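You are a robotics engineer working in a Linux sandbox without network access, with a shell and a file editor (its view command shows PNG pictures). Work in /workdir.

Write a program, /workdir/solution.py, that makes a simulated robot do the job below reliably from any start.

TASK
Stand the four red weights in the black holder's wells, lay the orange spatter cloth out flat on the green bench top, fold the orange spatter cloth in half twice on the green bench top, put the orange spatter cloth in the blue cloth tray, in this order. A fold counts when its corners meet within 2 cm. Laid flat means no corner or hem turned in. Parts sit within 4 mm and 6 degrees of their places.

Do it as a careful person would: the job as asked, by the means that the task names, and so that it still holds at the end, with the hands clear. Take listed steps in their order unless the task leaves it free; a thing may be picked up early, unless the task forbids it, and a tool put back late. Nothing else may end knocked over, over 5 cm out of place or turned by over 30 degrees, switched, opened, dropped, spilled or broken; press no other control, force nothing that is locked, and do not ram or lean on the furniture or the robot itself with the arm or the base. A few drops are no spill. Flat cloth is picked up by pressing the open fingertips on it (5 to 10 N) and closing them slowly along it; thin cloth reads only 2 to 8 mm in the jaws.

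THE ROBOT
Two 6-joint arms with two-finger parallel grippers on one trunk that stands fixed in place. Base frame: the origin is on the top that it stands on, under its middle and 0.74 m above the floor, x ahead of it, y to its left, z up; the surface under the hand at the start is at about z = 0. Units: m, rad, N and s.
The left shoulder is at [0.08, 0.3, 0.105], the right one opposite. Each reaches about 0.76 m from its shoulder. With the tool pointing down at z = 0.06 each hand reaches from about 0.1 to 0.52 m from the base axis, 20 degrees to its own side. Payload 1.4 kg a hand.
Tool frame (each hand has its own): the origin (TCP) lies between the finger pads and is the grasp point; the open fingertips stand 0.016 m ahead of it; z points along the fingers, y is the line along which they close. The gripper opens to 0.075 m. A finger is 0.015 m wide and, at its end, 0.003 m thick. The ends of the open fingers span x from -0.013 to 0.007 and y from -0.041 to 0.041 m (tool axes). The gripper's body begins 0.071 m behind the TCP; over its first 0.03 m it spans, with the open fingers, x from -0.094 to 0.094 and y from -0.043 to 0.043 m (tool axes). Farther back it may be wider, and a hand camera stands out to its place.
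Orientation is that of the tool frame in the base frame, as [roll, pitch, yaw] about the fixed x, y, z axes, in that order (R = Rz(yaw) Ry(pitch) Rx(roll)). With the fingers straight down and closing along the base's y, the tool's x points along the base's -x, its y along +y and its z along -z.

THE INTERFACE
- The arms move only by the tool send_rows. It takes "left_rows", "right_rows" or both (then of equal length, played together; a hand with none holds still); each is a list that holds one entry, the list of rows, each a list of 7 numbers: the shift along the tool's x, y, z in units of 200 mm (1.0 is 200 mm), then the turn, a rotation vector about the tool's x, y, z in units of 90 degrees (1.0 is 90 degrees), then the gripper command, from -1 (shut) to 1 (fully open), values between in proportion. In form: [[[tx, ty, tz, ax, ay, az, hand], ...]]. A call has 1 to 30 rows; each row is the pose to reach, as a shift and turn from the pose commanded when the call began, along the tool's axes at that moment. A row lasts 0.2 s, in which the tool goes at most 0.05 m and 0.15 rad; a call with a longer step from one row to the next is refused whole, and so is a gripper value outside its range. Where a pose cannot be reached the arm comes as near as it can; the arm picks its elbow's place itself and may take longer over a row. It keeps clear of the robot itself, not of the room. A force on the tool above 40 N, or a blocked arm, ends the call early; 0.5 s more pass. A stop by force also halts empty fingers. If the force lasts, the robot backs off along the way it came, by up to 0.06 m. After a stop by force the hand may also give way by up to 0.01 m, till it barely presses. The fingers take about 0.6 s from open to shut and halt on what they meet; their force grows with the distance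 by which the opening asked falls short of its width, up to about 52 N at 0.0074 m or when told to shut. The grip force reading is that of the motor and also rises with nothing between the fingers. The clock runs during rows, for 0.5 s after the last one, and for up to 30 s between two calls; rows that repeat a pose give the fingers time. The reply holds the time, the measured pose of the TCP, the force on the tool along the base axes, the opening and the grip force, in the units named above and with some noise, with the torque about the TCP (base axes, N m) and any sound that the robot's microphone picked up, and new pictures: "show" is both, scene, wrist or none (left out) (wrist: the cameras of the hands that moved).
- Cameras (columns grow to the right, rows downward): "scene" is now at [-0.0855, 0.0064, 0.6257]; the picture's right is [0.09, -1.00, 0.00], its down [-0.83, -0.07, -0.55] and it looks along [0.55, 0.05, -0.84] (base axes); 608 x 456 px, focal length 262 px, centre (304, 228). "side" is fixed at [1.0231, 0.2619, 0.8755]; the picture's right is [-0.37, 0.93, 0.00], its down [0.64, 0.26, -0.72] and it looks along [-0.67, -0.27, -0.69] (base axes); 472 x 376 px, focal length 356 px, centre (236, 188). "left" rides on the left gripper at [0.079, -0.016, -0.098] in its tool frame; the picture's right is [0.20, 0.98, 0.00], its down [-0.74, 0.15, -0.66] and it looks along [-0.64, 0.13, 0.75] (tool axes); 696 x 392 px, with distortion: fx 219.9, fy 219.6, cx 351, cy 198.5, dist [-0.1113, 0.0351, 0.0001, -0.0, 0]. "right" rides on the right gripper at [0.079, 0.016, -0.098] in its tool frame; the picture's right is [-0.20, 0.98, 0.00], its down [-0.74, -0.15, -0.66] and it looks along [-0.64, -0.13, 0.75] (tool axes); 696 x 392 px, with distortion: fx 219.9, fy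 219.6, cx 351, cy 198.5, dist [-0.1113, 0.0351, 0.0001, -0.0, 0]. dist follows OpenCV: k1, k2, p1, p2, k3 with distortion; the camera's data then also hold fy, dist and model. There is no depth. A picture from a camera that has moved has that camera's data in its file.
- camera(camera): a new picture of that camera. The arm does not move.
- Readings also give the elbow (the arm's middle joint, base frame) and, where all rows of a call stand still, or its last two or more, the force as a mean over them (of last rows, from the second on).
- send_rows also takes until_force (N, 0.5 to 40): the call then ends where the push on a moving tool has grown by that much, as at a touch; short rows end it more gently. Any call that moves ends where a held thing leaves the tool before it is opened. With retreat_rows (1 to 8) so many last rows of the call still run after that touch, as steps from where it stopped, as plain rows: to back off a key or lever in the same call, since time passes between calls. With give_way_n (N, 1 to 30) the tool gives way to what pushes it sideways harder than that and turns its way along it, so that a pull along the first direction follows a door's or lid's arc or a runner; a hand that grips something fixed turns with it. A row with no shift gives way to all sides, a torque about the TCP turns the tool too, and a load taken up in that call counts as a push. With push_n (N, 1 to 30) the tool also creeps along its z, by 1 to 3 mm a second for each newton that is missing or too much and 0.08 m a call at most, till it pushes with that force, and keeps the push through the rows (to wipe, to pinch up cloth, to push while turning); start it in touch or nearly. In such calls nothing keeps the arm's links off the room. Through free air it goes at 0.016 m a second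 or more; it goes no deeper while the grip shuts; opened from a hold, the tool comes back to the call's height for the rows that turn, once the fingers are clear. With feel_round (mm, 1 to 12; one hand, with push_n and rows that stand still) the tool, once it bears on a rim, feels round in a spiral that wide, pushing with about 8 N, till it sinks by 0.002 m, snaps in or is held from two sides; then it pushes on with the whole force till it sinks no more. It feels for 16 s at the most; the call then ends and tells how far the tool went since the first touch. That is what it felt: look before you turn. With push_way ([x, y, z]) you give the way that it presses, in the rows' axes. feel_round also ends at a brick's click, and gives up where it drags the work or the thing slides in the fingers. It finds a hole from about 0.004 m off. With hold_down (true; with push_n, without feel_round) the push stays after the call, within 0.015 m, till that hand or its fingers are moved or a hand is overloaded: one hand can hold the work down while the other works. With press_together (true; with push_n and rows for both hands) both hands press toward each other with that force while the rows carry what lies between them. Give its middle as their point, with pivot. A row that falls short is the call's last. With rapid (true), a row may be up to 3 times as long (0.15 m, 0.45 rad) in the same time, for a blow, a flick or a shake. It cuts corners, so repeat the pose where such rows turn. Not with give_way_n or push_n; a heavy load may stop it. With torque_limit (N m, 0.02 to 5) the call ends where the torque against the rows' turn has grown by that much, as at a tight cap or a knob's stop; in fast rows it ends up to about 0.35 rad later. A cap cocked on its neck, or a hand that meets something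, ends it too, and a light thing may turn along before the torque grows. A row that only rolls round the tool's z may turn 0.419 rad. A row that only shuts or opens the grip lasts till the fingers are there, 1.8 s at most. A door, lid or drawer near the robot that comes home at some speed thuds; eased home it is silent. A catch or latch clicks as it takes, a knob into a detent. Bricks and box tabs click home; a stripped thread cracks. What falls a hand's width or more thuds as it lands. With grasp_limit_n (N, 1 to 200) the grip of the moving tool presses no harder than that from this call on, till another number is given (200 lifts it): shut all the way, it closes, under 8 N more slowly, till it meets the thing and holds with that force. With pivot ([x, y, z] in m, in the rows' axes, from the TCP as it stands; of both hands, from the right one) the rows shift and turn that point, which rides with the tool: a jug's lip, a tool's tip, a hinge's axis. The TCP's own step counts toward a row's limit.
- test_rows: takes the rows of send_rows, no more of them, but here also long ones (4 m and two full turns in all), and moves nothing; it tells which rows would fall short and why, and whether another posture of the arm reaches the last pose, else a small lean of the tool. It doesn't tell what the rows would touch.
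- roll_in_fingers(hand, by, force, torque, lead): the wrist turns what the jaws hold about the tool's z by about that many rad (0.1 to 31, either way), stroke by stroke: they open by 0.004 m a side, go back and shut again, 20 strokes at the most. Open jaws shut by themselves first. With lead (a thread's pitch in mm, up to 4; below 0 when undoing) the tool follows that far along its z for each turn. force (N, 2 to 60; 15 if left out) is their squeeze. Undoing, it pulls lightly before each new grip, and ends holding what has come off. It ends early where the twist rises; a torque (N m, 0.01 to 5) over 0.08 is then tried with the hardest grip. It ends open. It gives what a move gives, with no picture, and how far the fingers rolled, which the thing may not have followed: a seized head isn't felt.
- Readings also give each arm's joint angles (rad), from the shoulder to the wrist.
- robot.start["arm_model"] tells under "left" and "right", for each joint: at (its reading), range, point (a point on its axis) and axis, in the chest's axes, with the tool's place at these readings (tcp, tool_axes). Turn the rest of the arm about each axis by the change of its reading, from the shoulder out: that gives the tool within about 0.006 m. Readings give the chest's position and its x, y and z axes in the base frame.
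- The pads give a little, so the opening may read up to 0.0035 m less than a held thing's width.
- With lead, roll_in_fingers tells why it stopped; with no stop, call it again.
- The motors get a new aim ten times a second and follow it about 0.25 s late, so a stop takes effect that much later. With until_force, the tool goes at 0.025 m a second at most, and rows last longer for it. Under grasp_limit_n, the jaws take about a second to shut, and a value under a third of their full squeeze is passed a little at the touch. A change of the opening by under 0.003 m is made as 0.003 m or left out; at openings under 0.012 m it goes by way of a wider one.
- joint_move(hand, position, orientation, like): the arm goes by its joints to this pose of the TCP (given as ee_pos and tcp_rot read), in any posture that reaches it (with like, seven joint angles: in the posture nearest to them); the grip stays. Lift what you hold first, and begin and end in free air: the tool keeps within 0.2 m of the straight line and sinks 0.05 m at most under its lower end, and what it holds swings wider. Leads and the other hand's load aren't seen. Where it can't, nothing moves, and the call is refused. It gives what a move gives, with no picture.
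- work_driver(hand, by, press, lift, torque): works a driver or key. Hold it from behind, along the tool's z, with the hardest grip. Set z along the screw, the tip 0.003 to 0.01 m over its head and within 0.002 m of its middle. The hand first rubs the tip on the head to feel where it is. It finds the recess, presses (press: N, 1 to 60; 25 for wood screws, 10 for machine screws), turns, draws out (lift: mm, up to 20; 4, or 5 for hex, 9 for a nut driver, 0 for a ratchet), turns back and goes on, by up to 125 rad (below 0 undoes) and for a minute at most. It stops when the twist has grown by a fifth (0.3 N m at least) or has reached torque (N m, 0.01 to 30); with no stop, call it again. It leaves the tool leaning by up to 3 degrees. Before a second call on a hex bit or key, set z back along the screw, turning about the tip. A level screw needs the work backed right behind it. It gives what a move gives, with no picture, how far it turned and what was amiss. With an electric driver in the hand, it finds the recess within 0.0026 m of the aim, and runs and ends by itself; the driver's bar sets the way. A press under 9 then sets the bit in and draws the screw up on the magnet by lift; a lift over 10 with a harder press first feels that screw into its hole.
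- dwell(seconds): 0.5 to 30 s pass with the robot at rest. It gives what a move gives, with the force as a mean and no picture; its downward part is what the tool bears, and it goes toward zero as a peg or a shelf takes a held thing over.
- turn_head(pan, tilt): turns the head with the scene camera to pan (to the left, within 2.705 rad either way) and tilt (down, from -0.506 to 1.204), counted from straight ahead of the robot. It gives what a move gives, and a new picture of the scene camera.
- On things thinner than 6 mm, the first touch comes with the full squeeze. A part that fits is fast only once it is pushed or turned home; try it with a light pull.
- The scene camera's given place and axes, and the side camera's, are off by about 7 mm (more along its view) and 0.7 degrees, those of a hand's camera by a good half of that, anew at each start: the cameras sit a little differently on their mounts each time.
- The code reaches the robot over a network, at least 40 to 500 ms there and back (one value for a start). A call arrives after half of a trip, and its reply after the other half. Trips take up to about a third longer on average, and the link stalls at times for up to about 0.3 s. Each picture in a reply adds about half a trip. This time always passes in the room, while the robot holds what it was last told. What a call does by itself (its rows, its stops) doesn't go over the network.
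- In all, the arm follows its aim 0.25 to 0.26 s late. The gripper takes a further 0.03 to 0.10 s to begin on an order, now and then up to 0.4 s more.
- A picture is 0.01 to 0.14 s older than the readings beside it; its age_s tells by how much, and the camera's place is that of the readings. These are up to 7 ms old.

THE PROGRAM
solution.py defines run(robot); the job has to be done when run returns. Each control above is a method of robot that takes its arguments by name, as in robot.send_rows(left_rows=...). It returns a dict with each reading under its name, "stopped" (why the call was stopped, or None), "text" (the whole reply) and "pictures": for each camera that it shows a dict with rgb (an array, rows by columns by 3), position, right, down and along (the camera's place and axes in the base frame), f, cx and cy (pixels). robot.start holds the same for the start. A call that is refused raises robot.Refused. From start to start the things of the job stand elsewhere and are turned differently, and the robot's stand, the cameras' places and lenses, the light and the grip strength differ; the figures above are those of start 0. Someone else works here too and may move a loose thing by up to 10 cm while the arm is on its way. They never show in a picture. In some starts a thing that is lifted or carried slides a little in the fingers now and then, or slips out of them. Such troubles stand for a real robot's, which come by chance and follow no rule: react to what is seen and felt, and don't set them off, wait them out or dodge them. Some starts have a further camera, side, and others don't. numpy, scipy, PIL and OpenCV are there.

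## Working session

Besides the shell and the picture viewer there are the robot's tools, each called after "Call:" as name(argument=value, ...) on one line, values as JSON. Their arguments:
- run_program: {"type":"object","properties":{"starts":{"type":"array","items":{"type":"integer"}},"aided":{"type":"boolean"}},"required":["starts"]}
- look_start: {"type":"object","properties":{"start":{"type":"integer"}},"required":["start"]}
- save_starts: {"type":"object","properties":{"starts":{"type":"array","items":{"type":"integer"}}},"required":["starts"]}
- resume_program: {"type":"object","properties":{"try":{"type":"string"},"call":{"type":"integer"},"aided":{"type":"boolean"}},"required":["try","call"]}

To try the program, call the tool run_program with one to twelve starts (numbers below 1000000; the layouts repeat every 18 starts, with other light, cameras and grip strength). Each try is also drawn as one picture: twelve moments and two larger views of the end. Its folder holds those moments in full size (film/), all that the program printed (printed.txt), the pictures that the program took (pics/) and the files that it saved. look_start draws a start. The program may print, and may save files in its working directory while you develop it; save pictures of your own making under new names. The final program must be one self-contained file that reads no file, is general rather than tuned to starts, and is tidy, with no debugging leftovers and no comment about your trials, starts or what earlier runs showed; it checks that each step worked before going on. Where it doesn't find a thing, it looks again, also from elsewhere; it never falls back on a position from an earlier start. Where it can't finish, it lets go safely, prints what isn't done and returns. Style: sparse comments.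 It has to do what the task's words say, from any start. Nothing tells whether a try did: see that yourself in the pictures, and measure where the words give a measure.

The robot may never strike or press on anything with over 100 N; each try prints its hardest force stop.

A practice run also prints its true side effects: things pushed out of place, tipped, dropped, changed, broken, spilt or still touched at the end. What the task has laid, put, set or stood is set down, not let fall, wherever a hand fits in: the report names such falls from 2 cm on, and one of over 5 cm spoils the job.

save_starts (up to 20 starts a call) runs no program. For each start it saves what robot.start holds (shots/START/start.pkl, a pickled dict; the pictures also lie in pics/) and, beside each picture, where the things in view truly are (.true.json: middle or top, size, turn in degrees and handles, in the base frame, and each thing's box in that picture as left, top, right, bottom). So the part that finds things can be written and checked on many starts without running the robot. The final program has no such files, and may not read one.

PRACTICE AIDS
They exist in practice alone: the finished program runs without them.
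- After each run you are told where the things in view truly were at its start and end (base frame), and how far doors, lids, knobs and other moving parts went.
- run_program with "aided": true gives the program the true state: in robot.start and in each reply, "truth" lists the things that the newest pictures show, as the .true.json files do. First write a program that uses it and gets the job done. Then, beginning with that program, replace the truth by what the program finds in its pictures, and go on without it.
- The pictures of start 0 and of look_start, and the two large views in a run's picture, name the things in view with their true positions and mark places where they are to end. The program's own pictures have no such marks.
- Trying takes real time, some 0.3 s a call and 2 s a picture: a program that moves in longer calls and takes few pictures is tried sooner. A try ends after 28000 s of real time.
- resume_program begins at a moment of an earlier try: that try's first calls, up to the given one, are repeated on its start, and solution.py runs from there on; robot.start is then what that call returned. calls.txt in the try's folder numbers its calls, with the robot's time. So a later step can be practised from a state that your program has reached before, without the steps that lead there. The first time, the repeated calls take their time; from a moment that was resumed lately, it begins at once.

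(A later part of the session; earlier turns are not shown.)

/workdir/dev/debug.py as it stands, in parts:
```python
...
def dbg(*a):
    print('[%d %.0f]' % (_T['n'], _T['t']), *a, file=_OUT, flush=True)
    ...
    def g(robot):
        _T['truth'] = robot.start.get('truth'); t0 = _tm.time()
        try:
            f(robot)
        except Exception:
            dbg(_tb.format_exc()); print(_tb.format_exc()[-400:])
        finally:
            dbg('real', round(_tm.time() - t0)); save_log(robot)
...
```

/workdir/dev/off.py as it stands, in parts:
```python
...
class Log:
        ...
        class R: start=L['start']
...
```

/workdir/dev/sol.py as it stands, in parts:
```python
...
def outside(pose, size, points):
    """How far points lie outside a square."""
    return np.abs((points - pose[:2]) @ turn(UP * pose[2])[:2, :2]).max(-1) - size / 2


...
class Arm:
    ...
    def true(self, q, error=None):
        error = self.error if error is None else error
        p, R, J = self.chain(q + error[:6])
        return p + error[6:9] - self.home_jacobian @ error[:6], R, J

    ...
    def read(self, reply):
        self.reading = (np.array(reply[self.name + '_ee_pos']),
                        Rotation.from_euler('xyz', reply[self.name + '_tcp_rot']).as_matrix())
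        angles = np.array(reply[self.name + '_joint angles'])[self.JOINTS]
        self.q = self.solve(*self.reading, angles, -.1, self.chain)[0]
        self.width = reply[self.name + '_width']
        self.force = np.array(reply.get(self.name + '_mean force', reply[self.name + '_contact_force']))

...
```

```bash
cd /workdir && cat src/4_weights.py dev/e_all.py dev/trace.py dev/debug.py dev/off.py dev/sum.py dev/cs.sh dev/resume.py dev/build.sh
```

```text
# ---------------------------------------------------------------- weights

CARRY_HEIGHT = .031


class Weights:
    """Stands the weights in the wells, one at a time, guided by the hand's camera."""

    def __init__(self, rig, bench):
        self.rig, self.bench, self.arm = rig, bench, bench.holder_arm
        self.seated = set()
        self.foot = self.lean = None

    def stand_all(self):
        rig = self.rig
        for _ in range(18):
            rig.park(*rig.arms)
            found = self.find(self.bench.survey(), 20)
            wells = self.bench.wells
            self.seated = {k for k in self.seated if any(norm(xy - wells[k]) < .02 for xy in found)}
            if len(self.seated) == 4:
                return
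            try:
                loose = self.loose(found) or self.search()
                if loose:
                    self.fetch(min(loose, key=lambda xy: norm(xy - self.bench.holder[:2])), found)
            except Stopped:
                rig.recover(self.arm)
        raise Unfinished('not all weights stand in the wells')

    def find(self, view, least):
        found = []
        for blob in view.blobs('red', least):
            high, low = (np.median(view.on_level(blob, z), 0) for z in (.02, .01))
            if norm(low - self.bench.holder[:2]) < .6:
                found.append(high if self.on_holder(high) else low)
        return found

    def on_holder(self, xy):
        return outside(self.bench.holder, HOLDER.top[0], xy) < .008

    def loose(self, found):
        return [xy for xy in found if all(norm(xy - self.bench.wells[k]) > .02 for k in self.seated)]

    def search(self):
        arm = self.arm
        for heading in (-.5, 0., .5, 1.):
            heading *= -arm.side
            step = at(arm.base + .36 * towards(heading), .15), tool(heading, .3)
            loose = self.loose(self.find(self.rig.go(arm, *self.rig.route(arm, *step), look=True), 60))
            if loose:
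                return loose
        return []

    def axes_at(self, xy):
        """The hand's axes, swivelled where its camera would meet the arm's base."""
        arm = self.arm
        options = [tool(arm.heading(xy) + swivel * arm.side, self.lean) for swivel in (0, -.5, .5, -1., 1., -1.4, 1.4)]
        inner = at(xy - .008 * unit(xy - arm.base), KNOB_HEIGHT)
        return next((R for R in options if arm.has_room(inner, R)), options[0])

    def hand_at(self, xy, z, back=0.):
        R = self.axes_at(xy)
        return at(xy, z) - back * R[:, 2], R

    def holding_at(self, xy, z):
        R = self.axes_at(xy)
        return at(xy, z) - R @ self.foot, R

    def fetch(self, xy, found):
        rig, arm = self.rig, self.arm
        for attempt in range(4):
            self.lean = arm.least_lean([at(xy + .01 * unit(xy - arm.base), z) for z in (.03, .09)], start=.07)
            if self.lean is None:
                raise Unfinished('a weight is out of reach')
            steps = rig.route(arm, *self.hand_at(xy, KNOB_HEIGHT, .055))
            view = rig.go(arm, *steps[-1 if attempt else 0:], Step(jaw=.052), look=True)
            near = self.loose(self.find(view, 120))
            if not near:
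                return
            xy, aimed = min(near, key=lambda other: norm(other - xy)), xy
            if norm(xy - aimed) < .015:
                break
        else:
            return
        wells = self.bench.wells
        if self.on_holder(xy):
            if not self.check(view, norm(wells - xy).argmin()) and self.grip(at(xy, WELL_FLOOR + .006)):
                self.set_aside()
            return
        foot = self.foot_in(view, xy)
        others = [other for other in found + near if norm(other - xy) > .03]
        rest = np.mean(self.loose(others) + [xy], 0)
        free = [k for k in set(range(4)) - self.seated if arm.reaches(*self.hand_at(wells[k], KNOB_HEIGHT + WELL_FLOOR))]
        if not self.grip(foot):
            return
        if free:
            k = max(free, key=lambda k: norm(wells[k] - rest))
            self.carry(wells[k], others)
            self.seat(k)
        else:
            self.set_aside()

    @staticmethod
    def foot_in(view, xy):
        """A standing weight's foot; its size in the picture tells how far the outstretched arm has sagged."""
        foot = fit_outlines(lambda x: [(view, disc_outline(x, view.place))], at(xy, .003), np.array([.008, .008, .004]),
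                            (6, 4, 2), search=10)[0]
        return foot + (view.place - foot) * (np.clip(foot[2], -.001, .011) - foot[2]) / (view.place[2] - foot[2])

    def grip(self, foot):
        rig, arm = self.rig, self.arm
        z = foot[2] + KNOB_HEIGHT
        aim, R = self.hand_at(foot[:2], z)
        for _ in range(2):
            rig.go(arm, Step(aim - .025 * R[:, 2], R), Step(aim, pace=.01), rest=2)
            miss = at(foot, z) - arm.pose[0]
            if norm(miss) < .0035:
                break
            aim = aim + miss
        rig.go(arm, Step(jaw=.02, rows=3), Step(jaw=0., rows=3))
        p, R = arm.pose
        self.foot = R.T @ (foot - p) * [1, 0, 1]
        if abs(arm.width - KNOB_WIDTH) > .005:
            self.release()
            return False
        return True

    def carry(self, goal, others):
        """Goes round the other things, low over the bench, and over them only if there is no way round."""
        arm, view = self.arm, self.bench.view
        start = arm.pose[0][:2]
        cloth = np.argwhere(view.masks['orange'][::3, ::3])[:, ::-1] * 3.
        things = np.vstack([view.on_level(cloth, .02), np.reshape(others, (-1, 2))])
        things = things[norm(things - start) < .5]
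        wanted = min(.044, norm(things - start).min(initial=1.) - .002)
        inner = min(.18, norm(np.array([start, goal]) - arm.base).min() - .012)
        grid = np.mgrid[-.2:.21:.02, -.2:.21:.02].reshape(2, -1).T + (start + goal) / 2
        paths = [[goal]] + [[via, goal] for via in grid[np.argsort(norm(grid - start) + norm(grid - goal))]]
        for path in paths:
            if all(gap_to_path(things, a, b) > wanted and gap_to_path(arm.base[None], a, b) > inner
                   and arm.reaches(*self.holding_at(b, CARRY_HEIGHT)) for a, b in zip([start] + path, path)):
                z = CARRY_HEIGHT
                break
        else:
            path, z = [goal], .062
        self.rig.go(arm, Step(arm.goal[0] + UP * (z - (arm.goal[0] + arm.goal[1] @ self.foot)[2]), pace=.015),
                    *(Step(*self.holding_at(xy, z), pace=.025) for xy in path))
        if arm.width < KNOB_WIDTH / 2:
            raise Stopped('the weight slipped out')

    def set_aside(self):
        rig, arm = self.rig, self.arm
        chart = Chart(self.bench.view)
        spots = np.array([arm.base + reach * towards(heading)
                          for reach in (.24, .3, .36, .42) for heading in np.arange(-1.1, 1.15, .1)])
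        spot = spots[np.argmax(np.minimum(chart.room(chart['green'] > .5, spots), .06) - .05 * norm(spots - arm.pose[0][:2]))]
        self.carry(spot, self.bench.wells[list(self.seated)])
        rig.go(arm, Step(*self.holding_at(spot, 0.), press=7., pace=.008), rest=3)
        self.release()

    def release(self):
        p, R = self.arm.goal
        return self.rig.go(self.arm, Step(press=0., rows=2), Step(jaw=.045, rows=4), Step(p + .015 * UP, pace=.01),
                           Step(p + .015 * UP - .03 * R[:, 2]), look=True)

    def holder_in(self, view):
        """The wells' floors as this picture shows them."""
        guess = np.r_[self.bench.holder, 0.]
        x, count = fit_outlines(lambda x: [(view, box_outline(HOLDER, x[:3], view.place, x[3]))], guess,
                                np.array([.004, .004, .015, .002]), (8, 4, 2))
        x = x if count[0] >= 12 else guess
        return np.c_[wells_of(x), np.full(4, x[3] + WELL_FLOOR)]

    def offset(self, view, k):
        """From the held weight's foot to the floor of its well."""
        well = self.holder_in(view)[k]
        p, R = view.hand
        foot, count = fit_outlines(lambda x: [(view, disc_outline(x, view.place))], p + R @ self.foot, .003, (5, 3, 2),
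                                   search=16)
        if count[0] >= 10:
            self.foot = R.T @ (foot - p)
        return well - (p + R @ self.foot)

    def seat(self, k):
        """Each correction comes down the same way again, so that the joints' friction repeats itself."""
        rig, arm = self.rig, self.arm
        depth = HOLDER.height - WELL_FLOOR
        aim, R = self.holding_at(self.bench.wells[k], HOLDER.height + .006)
        swing = at(.006 * across(unit(aim[:2] - arm.base)), .02)
        misses = 0
        for attempt in range(10):
            view = rig.go(arm, Step(aim + swing, R, press=0.), Step(aim + .012 * UP, pace=.005), Step(aim, pace=.005),
                          rest=2, look=True)
            offset = self.offset(view, k)
            aim = aim + offset + (depth + .005) * UP
            if norm(offset[:2]) > .0011 + .0002 * attempt or offset[2] > -depth - .0015:
                continue
            floor = arm.pose[0][2] + offset[2]
            rig.go(arm, Step(arm.goal[0] + at(offset[:2] / 2, offset[2]), pace=.005), rest=2)
            if arm.pose[0][2] > floor + depth / 2:
                round_ = [Step(arm.goal[0] + at(radius * towards(angle), 0))
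                          for radius in (.003, .005) for angle in np.arange(6) * np.pi / 3]
                rig.go(arm, *round_, Step(arm.goal[0]))
            if arm.pose[0][2] < floor + depth / 2:
                self.check(self.release(), k)
                return
            misses += 1
            if misses == 3:
                break
        self.set_aside()

    def check(self, view, k):
        well = self.holder_in(view)[k]
        xy, count = fit_outlines(lambda x: [(view, disc_outline(at(x, well[2]), view.place, sunk=True))],
                                 well[:2], .004, (5, 3))
        red = norm(view.on_level(np.argwhere(view.masks['red'])[:, ::-1], well[2] + DISC_HEIGHT) - xy)
        upright = ((red > DISC_RADIUS + .005) & (red < .04)).sum() < .03 * (red < .04).sum()
        if count[0] >= 12 and norm(xy - well[:2]) < .004 and upright:
            self.seated.add(k)
        return k in self.seated
trace(Weights, 'fetch', 'seat', 'check', 'set_aside', 'search')
trace(Cloth, 'set_down', 'shift', 'slide', 'spread', 'hem_corners', 'take_tip', 'take', 'take_far_end', 'take_apex', 'lay_out', 'fold_once', 'strip_place', 'fold_again', 'lay_fold', 'stow', 'is_stowed', 'draw_back')
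trace(Hands, 'stretch', 'let_go')
_sinit = Stopped.__init__
def _si(self, *a): _sinit(self, *a); dbg('!! Stopped', *a)
Stopped.__init__ = _si
def tag(t):
    _LOG[-1]['tag'] = '%d %s' % (_T['n'], t)
def snap(rig, t, cams=('scene',)):
    if not globals().get('SNAP', True): return
    views = rig.views
    for cam in cams:
        if cam == 'side' and 'side' not in globals().get('_START', rig.robot.start)['pictures']: continue
        rig.call('camera', camera=cam); tag(t)
    rig.views = views
    c, o = tcloth()
    if c is not None: dbg('   true', t, np.round(c, 3).tolist(), o)
def after(cls, name, f):
    g = getattr(cls, name)
    def h(self, *a, **k):
        r = g(self, *a, **k); f(self, r, *a, **k); return r
    setattr(cls, name, h)
def before(cls, name, f):
    g = getattr(cls, name)
    def h(self, *a, **k):
        f(self, *a, **k); return g(self, *a, **k)
    setattr(cls, name, h)
def _found(self, r):
    tag('find f%d' % self.folds)
    _LOG[-1]['extra'] = dict(edge=self.bench.edge, folds=self.folds, holder=self.bench.holder, tray=self.bench.tray)
    c, o = tcloth()
    if c is not None:
        d = norm(c[:, None] - c)
        dbg('   TRUE', np.round(c, 3).tolist(), o, 'gaps', np.round(np.sort(d[np.triu_indices(4, 1)]) * 1000).astype(int))
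after(Cloth, 'find', _found)
after(Sheet, '__init__', lambda s, r, v, p: dbg('   SHEET c', s.centre, 'yaw %.2f' % s.yaw, 'd', s.depths, 'w', s.widths, 'flaw %.4f' % s.flaw, 'area %.3f' % (p.area / CLOTH_SIDE ** 2)))
after(Hands, 'stretch', lambda s, r, *a: snap(s.rig, 'stretch %.3f' % r))
after(Hands, 'hover', lambda s, r, *a: tag('hover'))
def _pinched(self, arms):
    dbg('   held', [(a.name, round(a.width, 4)) for a in arms])
before(Hands, 'confirm', _pinched)
def _grips(self, grips, *a, **k):
    c, o = tcloth()
    for arm, (p, R) in grips.items():
        dbg('   PINCH', arm.name, p, 'facing', self.facing.get(arm), 'head %.2f' % bearing(-R[:, 0]), 'z', R[:, 2], '' if c is None else np.round(norm(c[:, :2] - p), 3))
before(Hands, 'pinch', _grips)
_lk = Rig.look
def _look(self, arm=None):
    import sys
    r = _lk(self, arm); n = sys._getframe(1).f_code.co_name
    if n != 'survey':
        tag(n); c, o = tcloth()
        if c is not None: dbg('   true', n, np.round(c, 3).tolist())
    return r
Rig.look = _look
after(Bench, 'calibrate', lambda b, r: dbg('CAL holder', b.holder, 'tray', b.tray, 'edge', b.edge, [(a.name, np.round(np.degrees(a.error[:6]), 1).tolist()) for a in b.rig.arms]))
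after(Weights, 'stand_all', lambda w, r: dbg('WEIGHTS', [np.round(t['centre'], 4).tolist() for t in truth('weight')], w.bench.wells.round(4).tolist()))
_n = [0]
def _limit(self, *a):
    _n[0] += 1
    if _n[0] > LIMIT: raise Unfinished('debug limit')
before(Cloth, 'advance', _limit)
LIMIT = 12
after(Cloth, 'lay_out', lambda *a: 0)
_nh = Cloth.near_hem
def _near(patch, y):
    h = _nh(patch, y); dbg('   hem', np.round(h * 1000).astype(int), 'area %.2f' % (patch.area / CLOTH_SIDE ** 2)); return h
Cloth.near_hem = staticmethod(_near)
run = guarded(run)
def trace(cls, *names):
    def fmt(x):
        if isinstance(x, View): return 'view'
        if isinstance(x, Arm): return x.name
        if isinstance(x, (list, tuple)): return '[' + ' '.join(fmt(y) for y in x[:6]) + ']'
        if isinstance(x, np.ndarray): return str(x) if x.size <= 12 else 'arr%s' % (x.shape,)
        if isinstance(x, float): return '%.4g' % x
        return str(x)[:60]
    for name in names:
        def make(f, name):
            def g(self, *a, **k):
                dbg('>', name, fmt(a), k or '')
                r = f(self, *a, **k)
                if r is not None: dbg('<', name, fmt(r))
                return r
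            return g
        setattr(cls, name, make(getattr(cls, name), name))
_f = fit_outlines
def fit_outlines(*a, **k):
    x, c = _f(*a, **k); dbg('  fit', x, c); return x, c
_rec = Rig.recover
def _recover(self, *a, **k):
    import sys; dbg('RECOVER', sys.exc_info()[1]); return _rec(self, *a, **k)
Rig.recover = _recover


# ================================================================ development only
import pickle as _pk, time as _tm, traceback as _tb
_LOG = []; _OUT = open('dbg.txt', 'w'); _T = {'t': 0., 'truth': None, 'n': 0}
np.set_printoptions(suppress=True, linewidth=200, precision=4)
def dbg(*a):
    print('[%d %.0f]' % (_T['n'], _T['t']), *a, file=_OUT, flush=True)
def truth(word):
    return [t for t in (_T['truth'] or []) if word in t['name']]
def tcloth():
    t = truth('spatter')
    return (np.array(t[0]['own_corners']), t[0]['lies_open']) if t else (None, None)
_call = Rig.call
def _logged(self, name, **kw):
    r = _call(self, name, **kw)
    _T['n'] += 1; _T['t'] = r.get('t', _T['t'])
    if r.get('truth'): _T['truth'] = r['truth']
    st = {a.name: dict(q=a.q, goal_q=a.goal_q, error=a.error, lens_place=a.lens_place, lens_turn=a.lens_turn, way=a.way, aim=a.aim, jaw=a.jaw, press=a.press) for a in self.arms}
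    _LOG.append(dict(n=_T['n'], name=name, kw={k: v for k, v in kw.items() if not k.endswith('_rows')}, reply=r, arms=st, scene_error=self.scene_error, wall=_tm.time()))
    if r.get('stopped'): dbg('STOPPED', r['stopped'])
    for k in r:
        if 'out of reach' in k: dbg('REACH', k[:5], r[k])
    txt = r.get('text', '')
    for line in txt.split('\n'):
        if name not in ('camera', 'test_rows') and not line.startswith(('t:', 'left', 'right', 'chest', 'head', 'stopped')): dbg('TEXT', line)
    return r
Rig.call = _logged
def save_log(robot):
    _pk.dump(dict(start=robot.start, log=_LOG), open('log.pkl', 'wb'))
def guarded(f):
    def g(robot):
        _T['truth'] = robot.start.get('truth'); t0 = _tm.time()
        try:
            f(robot)
        except Exception:
            dbg(_tb.format_exc()); print(_tb.format_exc()[-400:])
        finally:
            dbg('real', round(_tm.time() - t0)); save_log(robot)
    return g
_BENCH = []
_binit = Bench.__init__
def _bi(self, rig): _binit(self, rig); _BENCH.append(self)
Bench.__init__ = _bi
_save = save_log
def save_log(robot):
    b = _BENCH[-1] if _BENCH else None
    extra = dict(holder=b.holder, tray=b.tray) if b else {}
    _pk.dump(dict(start=globals().get('_START', robot.start), log=_LOG, **extra), open('log.pkl', 'wb'))

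_play = Rig.play
def _played(self, tracks, *a):
    try: _play(self, tracks, *a)
    finally:
        _LOG[-1]['after'] = {a.name: dict(q=a.q, goal_q=a.goal_q, error=a.error, lens_place=a.lens_place, lens_turn=a.lens_turn, way=a.way, aim=a.aim, jaw=a.jaw, press=a.press) for a in self.arms}
    for a in tracks:
        if norm(a.pose[0] - a.goal[0]) > .014: dbg('SHORT', a.name, 'goal', a.goal[0], 'is', a.pose[0])
Rig.play = _played
from sol import *
import sol,pickle,glob,os,sys
np.set_printoptions(suppress=True,linewidth=200,precision=4)
class Log:
    def __init__(s,d):
        L=pickle.load(open(d+'/log.pkl','rb')); s.start=L['start']; s.log=L['log']
        class R: start=L['start']
        s.holder,s.tray=L.get('holder'),L.get('tray')
        s.rig=Rig(R)
    def pics(s,name):
        return [i for i,e in enumerate(s.log) if name in e['reply'].get('pictures',{})]
    def view(s,i,name,raw=False):
        e=s.log[i]
        if name in('scene','side'):
            v=View(e['reply']['pictures'][name]); return v if raw or name=='side' else v.corrected(e['scene_error'])
        a=getattr(s.rig,name); a.q=e['arms'][name]['q']
        if not raw:
            for k in('error','lens_place','lens_turn'): setattr(a,k,e['arms'][name][k])
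        return View(e['reply']['pictures'][name],a)
    def truth(s,word,i=None):
        T=s.start['truth'] if i is None else s.log[i]['reply'].get('truth',[])
        return [t for t in T if word in t['name']]
def draw(v,outs,sc=1,flip=None):
    im=cv2.resize(v.rgb,None,fx=sc,fy=sc,interpolation=cv2.INTER_CUBIC) if sc!=1 else v.rgb.copy()
    for o in outs:
        for u in v.project(o if isinstance(o,np.ndarray) else o[1]):
            if np.abs(u).max()<5000: cv2.circle(im,tuple(np.round((u+.5)*sc-.5).astype(int)),1,(255,255,0),-1)
    return im[::-1,::-1].copy() if (hasattr(v,'q') if flip is None else flip) else im
def sheet(ims,cols,name='a',sc=1):
    if sc!=1: ims=[cv2.resize(i,None,fx=sc,fy=sc,interpolation=cv2.INTER_AREA) for i in ims]
    H=max(i.shape[0] for i in ims);W=max(i.shape[1] for i in ims)
    M=np.zeros(((len(ims)+cols-1)//cols*H,cols*W,3),np.uint8)
    for k,i in enumerate(ims): M[k//cols*H:k//cols*H+i.shape[0],k%cols*W:k%cols*W+i.shape[1]]=i
    cv2.imwrite(f'/workdir/view/{name}.png',M[:,:,::-1])
def label(im,t):
    im=np.ascontiguousarray(im); cv2.putText(im,str(t),(4,16),0,.55,(255,255,0),1,cv2.LINE_AA); return im
def tagged(dirs,crop=None,cams=None,tags=None,sc=1,name='a',cols=None):
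    rows=[]
    for d in dirs:
        L=Log(d); row=[]
        for i,e in enumerate(L.log):
            if 'tag' not in e or (tags and not any(e['tag'].startswith(t) for t in tags)): continue
            for cam in e['reply'].get('pictures',{}):
                if cams and cam not in cams: continue
                v=L.view(i,cam); im=v.rgb.copy()
                T=[t for t in e['reply'].get('truth',[]) if 'spatter' in t['name']]
                im=np.clip(im*(120/max(np.median(im[...,1]),60)),0,255).astype(np.uint8)
                P=v.project(np.array(T[0]['own_corners'])) if T else []
                if cam in('left','right'): im=im[::-1,::-1].copy(); P=np.array(im.shape[1::-1])-1-P if len(P) else P; box=(180,90,520,392)
                elif cam=='scene': box=(134,60,474,362)
                else:
                    u=v.project(np.array([.36,0,.15])).astype(int); x=np.clip(u[0]-135,0,im.shape[1]-270); y=np.clip(u[1]-120,0,im.shape[0]-240); box=(x,y,x+270,y+240)
                k=340*sc/(box[2]-box[0]); im=cv2.resize(im[box[1]:box[3],box[0]:box[2]],None,fx=k,fy=k,interpolation=cv2.INTER_CUBIC if k>=1 else cv2.INTER_AREA)
                for j,p in enumerate(P):
                    if np.abs(p).max()<3000:
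                        q=((p-box[:2]+.5)*k).astype(int); cv2.circle(im,tuple(q),1,(255,255,255),-1); cv2.putText(im,str(j),tuple(q+[3,-3]),0,.4,(255,255,255),1)
                row.append(label(im,d.split('start')[-1]+' '+e['tag']))
        rows.append(row)
    n=cols or max(map(len,rows))
    sheet([im for r in rows for im in r+[np.zeros((2,2,3),np.uint8)]*(-len(r)%n)],n,name)
"""one line per cloth round"""
import sys,re,glob
for d in sorted(sum((glob.glob('/workdir/runs/'+a) for a in sys.argv[1:]),[]),key=lambda d:int(d.split('start')[-1])):
    out=[];cur=None
    for l in open(d+'/dbg.txt'):
        m=re.match(r'\[(\d+) (\d+)\]\s+(.*)',l)
        if not m: continue
        n,t,s=m.groups()
        if s.startswith('SHEET'):
            f=[float(x) for x in re.findall(r'-?\d*\.\d*',s)]
            cur=['%s/%ss'%(n,t),'d%d/%d w%d/%d f%d a%d'%(*[1000*x for x in f[3:8]],100*f[8])+tr]; out.append(cur)
        elif s.startswith('TRUE'):
            g=re.findall(r'\d+',s.split('gaps')[1]); tr=' (%s %s)'%(g[0],g[1]) if int(g[1])<100 else ''
            if int(g[3])<60: tr=' (%s..%s)'%(g[0],g[-1])
            if int(g[-1])<100: tr=' (max %s)'%g[-1]
        elif cur is None: continue
        elif s.startswith('> '):
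            k=s.split()[1]
            if k in('take_tip','take_far_end','take_apex','lay_out','fold_once','fold_again','stow','draw_back','slide'): cur.append({'take_tip':'tip','take_far_end':'end','take_apex':'apex','lay_out':'LAY','fold_once':'F1','fold_again':'F2','draw_back':'back'}.get(k,k))
        elif s.startswith('< hem_corners'): cur.append('hem')
        elif s.startswith('< stretch'): cur.append('%.2f'%float(s.split()[2]))
        elif s.startswith('hem'):
            h=[int(x) for x in re.findall(r'\d+',s.split(']')[0])]; cur.append('[%d-%d]'%(min(h),max(h)))
        elif s.startswith('!! Stopped'): cur.append('!'+s[11:75].replace('stopped in row','row').replace('the force on the tool passed its limit at 40 N','FORCE').split('(the r')[0]+'!')
    print('==',d[-11:])
    for o in out: print(' '.join(o))
#!/bin/bash
# cloth part of the debug log
for x in "$@"; do echo "== $x"; sed -n '/WEIGHTS/,$p' /workdir/runs/$x/dbg.txt | grep -v "^ \|^Traceback\|^$\|  fit \|WEIGHTS\|held\|> spread\|hem_corners\|> take \|> take_tip\|SHORT\|> stretch\|< stretch" | sed 's/  */ /g' | cut -c1-${W:-170} | tail -n +${FROM:-1} | head -${N:-70}; done
"""usage: resume.py TRY CALL files...   builds solution.py with the state after that call embedded"""
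import sys, pickle, base64, zlib, subprocess, numpy as np
d, n = '/workdir/runs/' + sys.argv[1], int(sys.argv[2])
L = pickle.load(open(d + '/log.pkl', 'rb'))
e = [e for e in L['log'] if e['n'] == n][0]
def plain(x):
    if isinstance(x, dict): return {k: plain(v) for k, v in x.items() if k not in ('rgb', 'text')}
    if isinstance(x, (list, tuple)): return [plain(v) for v in x]
    if isinstance(x, np.ndarray): return x.tolist()
    if isinstance(x, np.generic): return x.item()
    return x
# the aim is updated after the call returns: take the state logged at the beginning of the next call if there is one
nxt = [x for x in L['log'] if x['n'] == n + 1]
arms = e.get('after') or (nxt[0]['arms'] if nxt and nxt[0]['name'] == 'camera' else e['arms'])
assert e['name'] == 'camera' or 'after' in e or (nxt and nxt[0]['name'] == 'camera'), 'resume at a camera call'
st = plain(dict(start=L['start'], arms=arms, scene_error=e['scene_error'], holder=L['holder'], tray=L['tray'], n=n, extra=e.get('extra', {})))
open('/workdir/dev/_state.py', 'w').write('\n_STATE = ' + repr(st) + '''
_START = _STATE['start']
def resumed(robot):
    class R: start = _START
    rig = Rig(R); rig.robot = robot
    for a in rig.arms:
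        for k, v in _STATE['arms'][a.name].items():
            setattr(a, k, tuple(np.array(x) for x in v) if k == 'aim' else np.array(v) if isinstance(v, list) else v)
    rig.scene_error = np.array(_STATE['scene_error']); _T['n'] = _STATE['n']
    b = Bench(rig); b.holder, b.tray = np.array(_STATE['holder']), np.array(_STATE['tray'])
    b.holder_arm, b.tray_arm = sorted(rig.arms, key=lambda arm: norm(arm.base - b.holder[:2]))
    b.view = rig.look()
    return rig, b
''')
subprocess.run(['/workdir/dev/build.sh', 'dev/_state.py'] + sys.argv[3:])
#!/bin/bash
cd /workdir; cat src/*.py > dev/sol.py
if [ -n "$1" ]; then cat src/*.py dev/debug.py "$@" > solution.py; else cat src/*.py > solution.py; fi
python3 -m py_compile solution.py && date
```

```bash
cd /workdir && python3 dev/sum.py '032*' | cut -c1-220
```

```text
== /032_start0
53/146s d127/121 w343/276 f50 a17 tip end 0.55 apex 0.41 LAY [284-344] [266-326]
102/282s d336/232 w411/404 f52 a64 back [282-344] slide
106/301s d407/409 w409/399 f53 a94 hem 0.38 LAY [280-290]
122/343s d319/304 w403/411 f17 a73 back [282-290] slide
126/362s d413/410 w409/402 f12 a97 F1 !the cloth is not where it was!
138/396s d413/410 w409/402 f12 a97 F1 !the cloth is not where it was!
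150/430s d413/410 w409/402 f12 a97 F1 !the cloth is not where it was!
162/463s d413/411 w409/402 f12 a97 F1 !the cloth is not where it was!
174/497s d413/410 w409/402 f12 a97 F1 !the cloth is not where it was!
186/530s d413/410 w409/402 f12 a97 F1 !the cloth is not where it was!
198/564s d413/411 w409/402 f12 a97 F1 !the cloth is not where it was!
210/597s d413/411 w409/402 f12 a97 F1 !the cloth is not where it was!
222/631s d413/410 w409/402 f12 a97
== /032_start1
95/232s d132/146 w253/292 f64 a18 tip end 0.54 apex !the cloth is not in the fingers! !the cloth is not in the fingers! !the cloth is not in the fingers! !no second corner could be taken!
163/399s d325/288 w216/166 f85 a20 tip end 0.50 apex 0.40 LAY [294-382] [274-382]
212/513s d333/229 w373/338 f15 a56 back [284-352] slide
216/531s d412/411 w376/341 f27 a86 hem 0.39 LAY [282-304]
234/572s d312/280 w374/341 f16 a60 back [288-314] slide
238/590s d413/414 w389/343 f17 a88 hem 0.39 LAY [258-268]
255/629s d335/330 w402/414 f17 a78 back [262-268] slide
259/646s d410/410 w409/408 f15 a98 F1
274/692s d198/205 w418/415 f9 a49 (13 19) F2 !the cloth is not where it was!
285/722s d198/205 w418/415 f9 a49 (13 19) F2 !the cloth is not where it was!
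296/753s d198/205 w418/415 f9 a49 (13 19) F2 !the cloth is not where it was! !left hand out of reach, approached as far as the arm can! !left hand out of reach, approached as far as the arm can! !left hand out of reach, 
309/785s d198/205 w418/415 f9 a49 (13 19) F2 !the cloth is not where it was!
320/815s d198/206 w418/415 f9 a49 (13 19)
== /032_start2
57/140s d303/257 w152/127 f39 a19 tip end 0.58 apex !the cloth is not in the fingers! !right hand out of reach, approached as far as the arm can! !the cloth is not in the fingers! !no second corner could be taken!
127/325s d318/223 w144/129 f44 a18 tip end 0.50 apex 0.34 LAY [374-410] [374-410] [352-386] !the cloth has not opened!
188/481s d395/282 w212/168 f53 a28 (97 98) tip end 0.56 apex 0.37 LAY [284-554] [270-436]
241/608s d335/307 w340/302 f28 a57 back [274-294] slide
245/626s d406/428 w387/298 f26 a81 tip !row 3 (left hand): the force on the tool passed its l!
257/656s d404/426 w388/298 f28 a80 tip end !the cloth is not in the fingers! 0.48 apex 0.44 !these are not neighbouring corners!
319/803s d343/296 w180/243 f96 a29 tip end 0.54 apex 0.34 LAY [260-284]
366/911s d344/310 w357/372 f39 a67 back [260-284] slide
370/928s d420/404 w363/362 f37 a86 hem 0.36 LAY [270-298]
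387/968s d336/291 w365/369 f38 a65 back [274-302] slide
391/985s d416/409 w366/360 f36 a87 hem 0.38 LAY [254-268]
408/1024s d334/344 w361/361 f37 a69 back [258-266] slide
412/1041s d410/411 w368/355 f34 a85
== /032_start3
56/148s d137/140 w284/314 f65 a18 tip end 0.56 apex 0.35 LAY [228-268] [210-250]
105/277s d340/305 w357/385 f36 a68 back [212-250] slide
109/296s d411/407 w368/393 f31 a89 hem 0.36 LAY [218-230]
126/343s d337/309 w354/394 f19 a70 back [218-232] slide
130/361s d410/406 w367/390 f19 a89 hem 0.37 LAY [226-232]
148/407s d323/311 w393/408 f41 a67 back [228-236] slide
152/426s d411/410 w403/398 f40 a89 hem !row 5 (right hand): the force on the tool passed its !
164/461s d410/411 w403/398 f40 a89 tip !left hand out of reach, approached as far as the arm can!
176/494s d409/411 w403/401 f41 a89 hem 0.38 LAY [200-220]
195/543s d357/313 w361/390 f20 a72 back [202-228] slide
199/561s d414/404 w397/399 f32 a89 hem 0.36 LAY [220-226]
216/604s d325/321 w360/362 f26 a67 back [222-226] slide
220/622s d410/409 w370/353 f24 a86
== /032_start4
54/130s d152/129 w338/284 f57 a17 tip end 0.57 apex 0.39 LAY [262-274]
101/242s d339/320 w362/416 f31 a71 back [262-274] slide
105/260s d412/410 w404/405 f10 a97 slide
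109/276s d411/412 w408/402 f11 a97 F1 !the cloth is not where it was!
121/306s d411/411 w408/402 f11 a97 F1 !the cloth is not where it was!
133/337s d411/412 w408/402 f11 a97 F1 !the cloth is not where it was!
145/367s d411/412 w408/402 f11 a97 F1
159/407s d220/218 w416/417 f9 a53 (30 32) F2 !the cloth is not where it was!
168/429s d220/218 w416/417 f8 a53 (30 32) F2 !the cloth is not where it was!
177/450s d220/218 w416/417 f8 a53 (30 32) F2 !the cloth is not where it was!
186/471s d220/218 w416/417 f8 a53 (30 32) F2 !the cloth is not where it was!
195/492s d220/218 w416/417 f9 a53 (30 32) F2 !the cloth is not where it was!
204/514s d220/218 w416/417 f9 a53 (30 32)
== /032_start5
53/142s d373/259 w137/188 f79 a18 tip !left hand out of reach, approached as far as the arm can!
65/172s d292/292 w145/170 f68 a18 tip !left hand out of reach, approached as far as the arm can!
77/202s d373/260 w137/187 f79 a18 tip !row 3 (left hand): the force on the tool passed its l!
88/230s d326/260 w140/181 f78 a18 tip end 0.51 apex 0.36 LAY [282-324] [262-302] !row 8 (right hand): the force on the tool passed its !
141/374s d340/292 w355/327 f110 a61 back [268-302] slide
145/394s d417/401 w390/394 f78 a84 hem 0.38 LAY [286-336] [264-314]
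163/448s d327/270 w373/321 f10 a59 back [282-320] slide
167/467s d416/419 w398/325 f28 a87 hem !left hand out of reach, approached as far as the arm can! !left hand out of reach, approached as far as the arm can! !left hand out of reach, approached as far as the arm can! !lef
181/495s d416/419 w398/325 f31 a87 hem !right hand out of reach, approached as far as the arm can!
195/535s d410/407 w397/326 f35 a84 back [150-202] slide
199/552s d414/419 w392/324 f21 a86 tip !left hand out of reach, approached as far as the arm can! !left hand out of reach, approached as far as the arm can! !left hand out of reach, approached as far as the arm can! !lef
214/587s d410/417 w392/327 f22 a86 hem !the cloth is not in the fingers!
229/626s d411/408 w390/328 f31 a85
== /032_start6
56/148s d145/134 w262/286 f50 a18 tip end 0.52 apex 0.37 LAY [418-490] !the cloth has not opened!
116/308s d249/320 w172/138 f51 a19 (54 85) tip end !out of reach! !out of reach! !out of reach! !no second corner could be taken!
146/381s d289/333 w166/152 f45 a21 (66 71) tip end !the cloth is not where it was! 0.51 apex 0.34 LAY [286-302]
199/514s d301/312 w376/410 f24 a68 back [290-306] slide
203/534s d402/418 w394/408 f16 a96 hem !row 3 (right hand): the force on the tool passed its !
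213/563s d400/418 w397/407 f16 a96 hem !row 25 (left hand): the arm was blocked (arm near the!
222/586s d400/419 w397/407 f16 a96 hem 0.40 LAY [274-284]
240/633s d316/320 w407/409 f14 a75 back [276-284] slide
244/653s d408/417 w404/410 f14 a98 F1 !the cloth is not where it was!
256/684s d408/417 w404/410 f14 a98 F1 !the cloth is not where it was!
268/714s d408/417 w404/410 f14 a98 F1 !the cloth is not where it was!
280/744s d408/417 w404/410 f14 a98 F1 !the cloth is not where it was!
292/774s d408/417 w404/410 f14 a98
== /032_start7
52/128s d120/170 w274/324 f54 a18 tip end 0.57 apex 0.40 LAY [260-272]
99/234s d340/320 w367/422 f15 a74 back [266-276] slide
103/252s d413/415 w398/410 f33 a97 hem 0.36 LAY [278-282]
118/288s d319/315 w405/413 f16 a74 back [278-282] slide
122/306s d416/414 w408/410 f22 a100 hem 0.43 !these are not neighbouring corners!
143/354s d219/242 w275/296 f114 a25 tip end !right hand out of reach, approached as far as the arm can! 0.57 apex 0.37 LAY [336-580] !the cloth has not opened! !row 9 (left hand): the force on the tool passed its l!
216/546s d249/259 w160/141 f61 a18 (23 95) tip end 0.31 end 0.52 apex 0.40 LAY [260-292]
283/710s d351/282 w406/414 f19 a74 back [266-300] slide
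287/728s d400/418 w407/410 f17 a97 hem 0.40 LAY [258-270]
303/765s d349/320 w406/401 f21 a76 back [258-272] slide
307/782s d411/418 w411/409 f21 a98 hem !the cloth is not in the fingers! !row 10 (right hand): the force on the tool passed its!
322/822s d397/415 w396/417 f21 a95 hem 0.40 LAY [310-324] [288-298] !left hand out of reach, approached as far as the arm can!
350/889s d282/306 w403/416 f28 a68
== /032_start8
55/132s d152/150 w296/315 f64 a16 tip end 0.51 apex !row 4 (right hand): the held thing left the tool; the! 0.38 LAY [258-314] [242-308]
114/276s d366/270 w380/400 f156 a64 back [248-312] slide
118/292s d416/391 w389/399 f124 a87 hem 0.41 LAY !row 21 (left hand): the arm was blocked; the commande!
143/358s d308/322 w179/203 f86 a21 tip !the cloth is not in the fingers!
157/386s d294/356 w178/201 f74 a22 tip end 0.40 end 0.57 apex !row 3 (right hand): the force on the tool passed its ! 0.38 LAY [252-264]
230/564s d352/327 w396/409 f15 a76 back [252-266] slide
234/580s d411/409 w407/405 f16 a96 hem !right hand out of reach, approached as far as the arm can!
248/613s d401/405 w405/410 f167 a93 hem 0.39 LAY !row 21 (left hand): the arm was blocked; the commande!
273/682s d258/209 w302/295 f95 a23 tip end !the cloth is not in the fingers! !the cloth is not in the fingers! 0.43 end 0.46 end 0.54 apex 0.40 LAY [294-318] [266-282]
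384/938s d339/311 w397/415 f19 a74 back [266-290] slide
388/954s d411/409 w397/410 f16 a95 hem 0.40 LAY [318-322] [282-294]
408/1003s d294/321 w413/394 f25 a69 back [286-298] slide
412/1020s d413/413 w416/392 f15 a96
== /032_start9
57/161s d191/139 w280/283 f58 a22 tip end 0.59 apex 0.34 LAY [250-276]
102/281s d362/316 w321/410 f12 a71 back [250-276] slide
106/300s d412/408 w400/402 f66 a89 hem 0.33 LAY [276-282]
123/346s d320/314 w339/382 f12 a66 back [278-282] slide
127/365s d411/409 w347/368 f10 a87 hem 0.35 LAY [272-276]
143/409s d322/320 w336/384 f12 a67 back [276-280] slide
147/428s d413/412 w346/375 f9 a88 hem 0.37 LAY [242-264]
164/473s d361/328 w345/387 f14 a73 back [244-264] slide
168/491s d414/407 w348/375 f8 a87 tip end 0.59 apex 0.41 LAY [254-258]
211/617s d336/342 w397/413 f7 a80 back [254-258] slide
215/635s d412/408 w406/405 f8 a99 slide
219/651s d411/405 w406/403 f7 a98 F1 !the cloth is not where it was!
231/685s d411/405 w407/403 f7 a98
== 032_start11
== 032_start17
57/149s d279/314 w160/111 f47 a20 tip !left hand out of reach, approached as far as the arm can! !left hand out of reach, approached as far as the arm can! !left hand out of reach, approached as far as the arm can! !left
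70/176s d281/314 w157/116 f46 a20 tip end 0.51 apex 0.39 LAY [278-356] [258-368] [242-378]
122/311s d387/277 w354/303 f34 a58 back [240-358] slide
126/329s d420/331 w353/327 f56 a65 hem !the cloth is not in the fingers!
141/363s d425/308 w353/299 f41 a66 hem !the cloth is not in the fingers!
157/412s d191/183 w308/270 f74 a25 (49 64) tip !the cloth is not in the fingers!
171/443s d191/183 w307/266 f70 a25 (59 64) tip end 0.55 apex 0.40 LAY [268-306] [252-290]
223/571s d355/292 w398/329 f23 a68 back [254-296] slide
227/588s d410/412 w408/362 f42 a90 hem 0.39 LAY [260-272]
242/626s d325/330 w401/414 f8 a78 back [266-272] slide
246/643s d408/411 w404/404 f10 a98 F1 !the cloth is not where it was!
258/674s d408/411 w405/404 f10 a98 F1 !the cloth is not where it was!
270/706s d409/410 w405/404 f10 a98
```

```bash
cd /workdir && cat dev/t_seen.py; ls runs | tail -50 | tr '\n' ' '; du -sh runs; df -h . | tail -1
```

```text
from off import *
ims=[]
for s in (0,4,6,9,17,1):
    L=Log('/workdir/runs/032_start%d'%s)
    txt=open('/workdir/runs/032_start%d/dbg.txt'%s).read()
    import re
    n=int(re.search(r'\[(\d+) \d+\] > fold_once',txt).group(1))
    j=[i for i,e in enumerate(L.log) if e['n']==n][0]; sv=L.view(j,'scene'); S=Sheet(sv,Patch(sv))
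    i=[i for i in L.pics('left') if i>j][0]
    T=np.array([t for t in L.log[j]['reply']['truth'] if 'spatter' in t['name']][0]['own_corners'])
    for cam in L.log[i]['reply']['pictures']:
        v=L.view(i,cam); ims.append(label(draw(v,[cloth_outline(S.corners,.002)]),'%d %d %s'%(s,L.log[i]['n'],cam)))
        try: print(s,cam,np.round(1000*(S.seen_by(v,np.full(2,CLOTH_SIDE),[.002,.002]).mean(0)-S.centre)))
        except Stopped: print(s,cam,'fail')
sheet(ims,3,sc=.85)
008_start10 008_start13 008_start3 008_start7 009_start0 009_start12 009_start16 009_start9 010_start0 010_start11 010_start16 010_start6 011_start16 012_start16 013_start16 014_start16 015_start16 016_start16 017_start16 018_start16 019_start16 020_start16 021_start16 022_start16 023_start16 024_start16 025_start16 026_start16 027_start16 028_start16 029_start16 030_start16 031_start1 031_start11 031_start16 031_start2 031_start4 031_start6 032_start0 032_start1 032_start11 032_start17 032_start2 032_start3 032_start4 032_start5 032_start6 032_start7 032_start8 032_start9 3.3G	runs
/dev/vda        252G  4.8G   77G   6% /
```

```bash
cd /workdir && cat > dev/t_stop.py <<'E'
from off import *
import re
for d in sorted(glob.glob('/workdir/runs/%s_start*'%sys.argv[1]),key=lambda d:int(d.split('start')[-1])):
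    L=Log(d); txt=open(d+'/dbg.txt').read().split('\n')
    last=None
    for i,e in enumerate(L.log):
        r=e['reply']; why=r.get('stopped') or next((k[:5]+' '+str(r[k]) for k in r if 'out of reach' in k),None)
        if not why: continue
        if last and e['n']-last<2 and 'stopped' not in why: last=e['n']; continue
        last=e['n']
        ctx=[l for l in txt if re.match(r'\[(\d+) \d+\] > ',l) and int(l[1:].split()[0])<e['n']][-2:]
        print(d[-7:],e['n'],why[:110].replace('the force on the tool passed its limit at 40 N','FORCE'),'|',' / '.join(c.split('> ')[1].split()[0] for c in ctx))
        for a in ('left','right'):
            if a in why.split(')')[0] or why.startswith(a[:4]):
                A=getattr(L.rig,a); A.error=e['arms'][a]['error']; p,R,_=A.true(e['arms'][a]['q']); g,G,_=A.true(e['arms'][a]['goal_q'])
                print('     at',p.round(3),'z',R[:,2].round(2),'x',R[:,0].round(2),'goal',g.round(3),'q',e['arms'][a]['q'].round(2),'F',r[a+'_contact_force'],'hold %.3f tray %.3f'%(outside(L.holder,.1435,p[:2]),outside(L.tray,.281,p[:2])))
E
cd dev && python3 t_stop.py 032
```

```text
_start1 300 left  row 5 (row 5: the arm would meet the other arm; short by 0.024 m and 0.0 rad) | fold_again / set_down
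     at [ 0.422 -0.013  0.045] z [ 0.18  0.01 -0.98] x [-0.98  0.   -0.18] goal [ 0.423 -0.014  0.1  ] q [0.71 0.88 0.85 1.27 1.68 0.68] F [-7.0, 5.1, -1.9] hold 0.226 tray 0.229
_start2 102 right row 1 (row 1: the arm can't take that pose from this posture; short by 0.0 m and 0.052 rad) | take / take
     at [ 0.451 -0.004  0.021] z [ 0.11 -0.02 -0.99] x [-0.97  0.22 -0.11] goal [ 0.451 -0.004  0.017] q [0.62 1.01 0.72 1.31 1.63 0.81] F [-0.8, -0.7, 0.7] hold 0.235 tray 0.379
_start2 248 stopped in row 3 (left hand): FORCE (the readings are from after the  | take_tip / take
     at [ 0.173 -0.123  0.029] z [ 0.    0.05 -1.  ] x [0.82 0.58 0.03] goal [ 0.172 -0.133  0.016] q [ 1.43  0.91  0.91  1.37  1.61 -1.05] F [-0.3, 6.4, -1.4] hold 0.117 tray 0.473
_start3 155 stopped in row 5 (right hand): FORCE (the readings are from after the | hem_corners / take
     at [ 0.534 -0.184  0.026] z [ 0.07 -0.05 -1.  ] x [-0.82  0.56 -0.09] goal [ 0.538 -0.182  0.017] q [0.2  0.99 0.77 1.29 1.63 0.94] F [-1.4, -0.8, 0.3] hold 0.204 tray 0.471
_start3 167 left  row 5 (row 5: the arm would meet the robot's body; short by 0.017 m and 0.035 rad) | take_tip / take
     at [ 0.153 -0.205  0.027] z [-0.1  -0.27 -0.96] x [ 0.36  0.89 -0.29] goal [ 0.157 -0.209  0.017] q [ 1.36  1.01  0.7   1.26  1.43 -0.56] F [0.8, -3.1, 5.4] hold 0.085 tray 0.419
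_start5 56 left  row 1 (row 1: the arm would meet the robot's body; short by 0.038 m and 0.017 rad) | take_tip / take
     at [ 0.111 -0.008  0.064] z [-0.01 -0.   -1.  ] x [ 0.63  0.78 -0.  ] goal [ 0.122 -0.004  0.016] q [ 1.54  0.33  1.69  1.12  1.59 -0.74] F [0.3, 1.2, 1.5] hold 0.332 tray 0.280
_start5 68 left  row 1 (row 1: the arm would meet the robot's body; short by 0.04 m and 0.017 rad) | take_tip / take
     at [ 0.11  -0.007  0.066] z [-0.01 -0.   -1.  ] x [ 0.63  0.78 -0.01] goal [ 0.122 -0.003  0.016] q [ 1.54  0.32  1.69  1.12  1.59 -0.73] F [-0.6, -1.0, 1.5] hold 0.333 tray 0.279
_start5 80 stopped in row 3 (left hand): FORCE (the readings are from after the  | take_tip / take
     at [ 0.344 -0.112  0.033] z [ 0.05 -0.26 -0.96] x [-0.22  0.94 -0.27] goal [ 0.349 -0.119  0.017] q [ 1.    0.93  0.84  1.11  1.5  -0.36] F [-4.4, 7.0, -1.4] hold 0.227 tray 0.298
_start5 133 stopped in row 8 (right hand): FORCE (the readings are from after the | lay_out / let_go
     at [ 0.604 -0.24   0.042] z [ 0.2   0.05 -0.98] x [-0.64  0.77 -0.09] goal [ 0.573 -0.245  0.019] q [0.04 1.13 0.47 1.29 1.5  0.95] F [2.2, 0.3, 2.6] hold 0.224 tray 0.328
_start5 168 left  row 21 (row 21: the arm would meet the other arm; short by 0.009 m and 0.035 rad) | hem_corners / take
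     at [0.215 0.087 0.131] z [-0.01 -0.   -1.  ] x [-0.69  0.72  0.  ] goal [0.211 0.08  0.066] q [0.96 0.15 1.63 1.35 1.59 0.13] F [-2.2, 3.9, -1.9] hold 0.427 tray 0.155
_start5 173 left  row 1 (row 1: the arm would meet the other arm; short by 0.004 m and 0.0 rad) | take / set_down
     at [0.214 0.086 0.131] z [-0. -0. -1.] x [-0.7   0.72  0.  ] goal [0.094 0.578 0.14 ] q [0.97 0.15 1.63 1.35 1.59 0.14] F [1.8, -1.7, 2.0] hold 0.426 tray 0.156
_start5 187 right row 1 (row 1: the arm can't take that pose from this posture; short by 0.0 m and 0.052 rad) | hem_corners / take
     at [ 0.537 -0.269  0.028] z [ 0.01 -0.01 -1.  ] x [-0.75  0.66 -0.01] goal [ 0.54  -0.268  0.016] q [0.01 0.96 0.83 1.29 1.55 0.77] F [0.2, -0.7, 0.9] hold 0.156 tray 0.379
_start5 203 left  row 5 (row 5: the arm would meet the robot's body; short by 0.008 m and 0.017 rad) | take_tip / take
     at [ 0.154 -0.176  0.028] z [-0.01 -0.01 -1.  ] x [-0.85 -0.52  0.01] goal [ 0.157 -0.178  0.016] q [1.32 0.89 0.96 1.29 1.59 1.84] F [-1.0, 1.9, 12.0] hold 0.164 tray 0.423
_start6 205 stopped in row 3 (right hand): FORCE (the readings are from after the | hem_corners / take
     at [0.561 0.015 0.029] z [ 0.63 -0.08 -0.78] x [-0.77  0.09 -0.63] goal [0.565 0.013 0.017] q [0.66 1.   0.83 0.77 2.02 0.66] F [-5.0, -3.8, -1.2] hold 0.180 tray 0.454
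_start6 214 stopped in row 25 (left hand): the arm was blocked (arm near the robot's body); the commanded pose is now the  | hem_corners / take
     at [0.172 0.348 0.111] z [ 0.   -0.01 -1.  ] x [-0.76  0.65 -0.01] goal [0.173 0.349 0.066] q [-0.11 -0.55  2.27  1.39  1.57 -0.81] F [0.7, 0.4, -0.6] hold 0.387 tray 0.034
_start7 161 right row 1 (row 1: the arm can't take that pose from this posture; short by 0.0 m and 0.087 rad) | take_far_end / take
     at [ 0.442 -0.035  0.026] z [-0.  0. -1.] x [-0.12 -0.99 -0.  ] goal [ 0.446 -0.036  0.016] q [ 0.73  0.89  0.94  1.21  1.58 -0.71] F [0.3, 0.6, 1.6] hold 0.205 tray 0.296
_start7 206 stopped in row 9 (left hand): FORCE (the readings are from after the  | lay_out / set_down
     at [0.586 0.186 0.029] z [ 0.16 -0.07 -0.98] x [-0.64 -0.77 -0.05] goal [ 0.551  0.187 -0.012] q [0.15 1.14 0.49 1.32 1.51 0.99] F [6.2, -0.7, 5.0] hold 0.424 tray 0.130
_start7 317 stopped in row 10 (right hand): FORCE (the readings are from after th | take / set_down
     at [ 0.601 -0.201  0.039] z [ 0.23 -0.11 -0.97] x [-0.74  0.62 -0.25] goal [ 0.572 -0.207  0.099] q [0.19 1.1  0.48 1.25 1.74 0.87] F [-0.2, 0.1, -0.7] hold 0.219 tray 0.451
_start7 340 left  row 1 (row 1: the arm can't take that pose from this posture; short by 0.0 m and 0.07 rad) | lay_out / let_go
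     at [0.643 0.191 0.022] z [ 0.28 -0.11 -0.95] x [ 0.22  0.97 -0.05] goal [0.614 0.206 0.131] q [ 0.27  1.14  0.55  1.12  1.52 -1.54] F [0.0, 0.3, 0.2] hold 0.429 tray 0.187
_start8 89 stopped in row 4 (right hand): the held thing left the tool; the commanded pose is now the measured one | let_go / take
     at [0.489 0.055 0.031] z [ 0.32  0.15 -0.94] x [-0.84 -0.41 -0.35] goal [0.489 0.056 0.032] q [0.73 1.15 0.45 1.17 1.68 0.26] F [0.3, 0.3, 0.5] hold 0.293 tray 0.147
_start8 132 stopped in row 21 (left hand): the arm was blocked; the commanded pose is now the measured one | stretch / lay_out
     at [ 0.658  0.194 -0.002] z [ 0.36 -0.07 -0.93] x [0.2  0.98 0.  ] goal [0.664 0.203 0.035] q [ 0.27  1.31  0.32  1.2   1.54 -1.61] F [2.2, -0.4, -1.4] hold 0.432 tray 0.224
_start8 205 stopped in row 3 (right hand): FORCE (the readings are from after the | let_go / take
     at [0.412 0.043 0.032] z [ 0.16  0.   -0.99] x [-0.98 -0.14 -0.16] goal [0.423 0.046 0.017] q [0.79 0.99 0.73 1.27 1.69 0.65] F [-4.7, -4.9, -1.5] hold 0.282 tray 0.181
_start8 240 right row 1 (row 1: the arm can't take that pose from this posture; short by 0.0 m and 0.052 rad) | hem_corners / take
     at [ 0.551 -0.178  0.024] z [ 0.13 -0.15 -0.98] x [-0.63  0.75 -0.2 ] goal [ 0.553 -0.177  0.017] q [0.24 1.01 0.73 1.29 1.76 1.11] F [-0.4, 0.1, 1.2] hold 0.170 tray 0.318
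_start8 261 stopped in row 21 (left hand): the arm was blocked; the commanded pose is now the measured one | stretch / lay_out
     at [0.667 0.187 0.04 ] z [ 0.44 -0.09 -0.89] x [0.21 0.98 0.  ] goal [0.664 0.194 0.035] q [ 0.27  1.18  0.45  1.1   1.55 -1.61] F [3.4, -0.9, 1.4] hold 0.425 tray 0.235
start17 59 left  row 7 (row 7: the arm would meet the robot's body; short by 0.003 m and 0.017 rad) | take_tip / take
     at [0.108 0.072 0.126] z [-0.  0. -1.] x [ 0.54  0.84 -0.  ] goal [0.087 0.057 0.066] q [ 1.57 -0.03  1.85  1.28  1.6  -0.51] F [0.0, 3.9, -1.9] hold 0.311 tray 0.264
```

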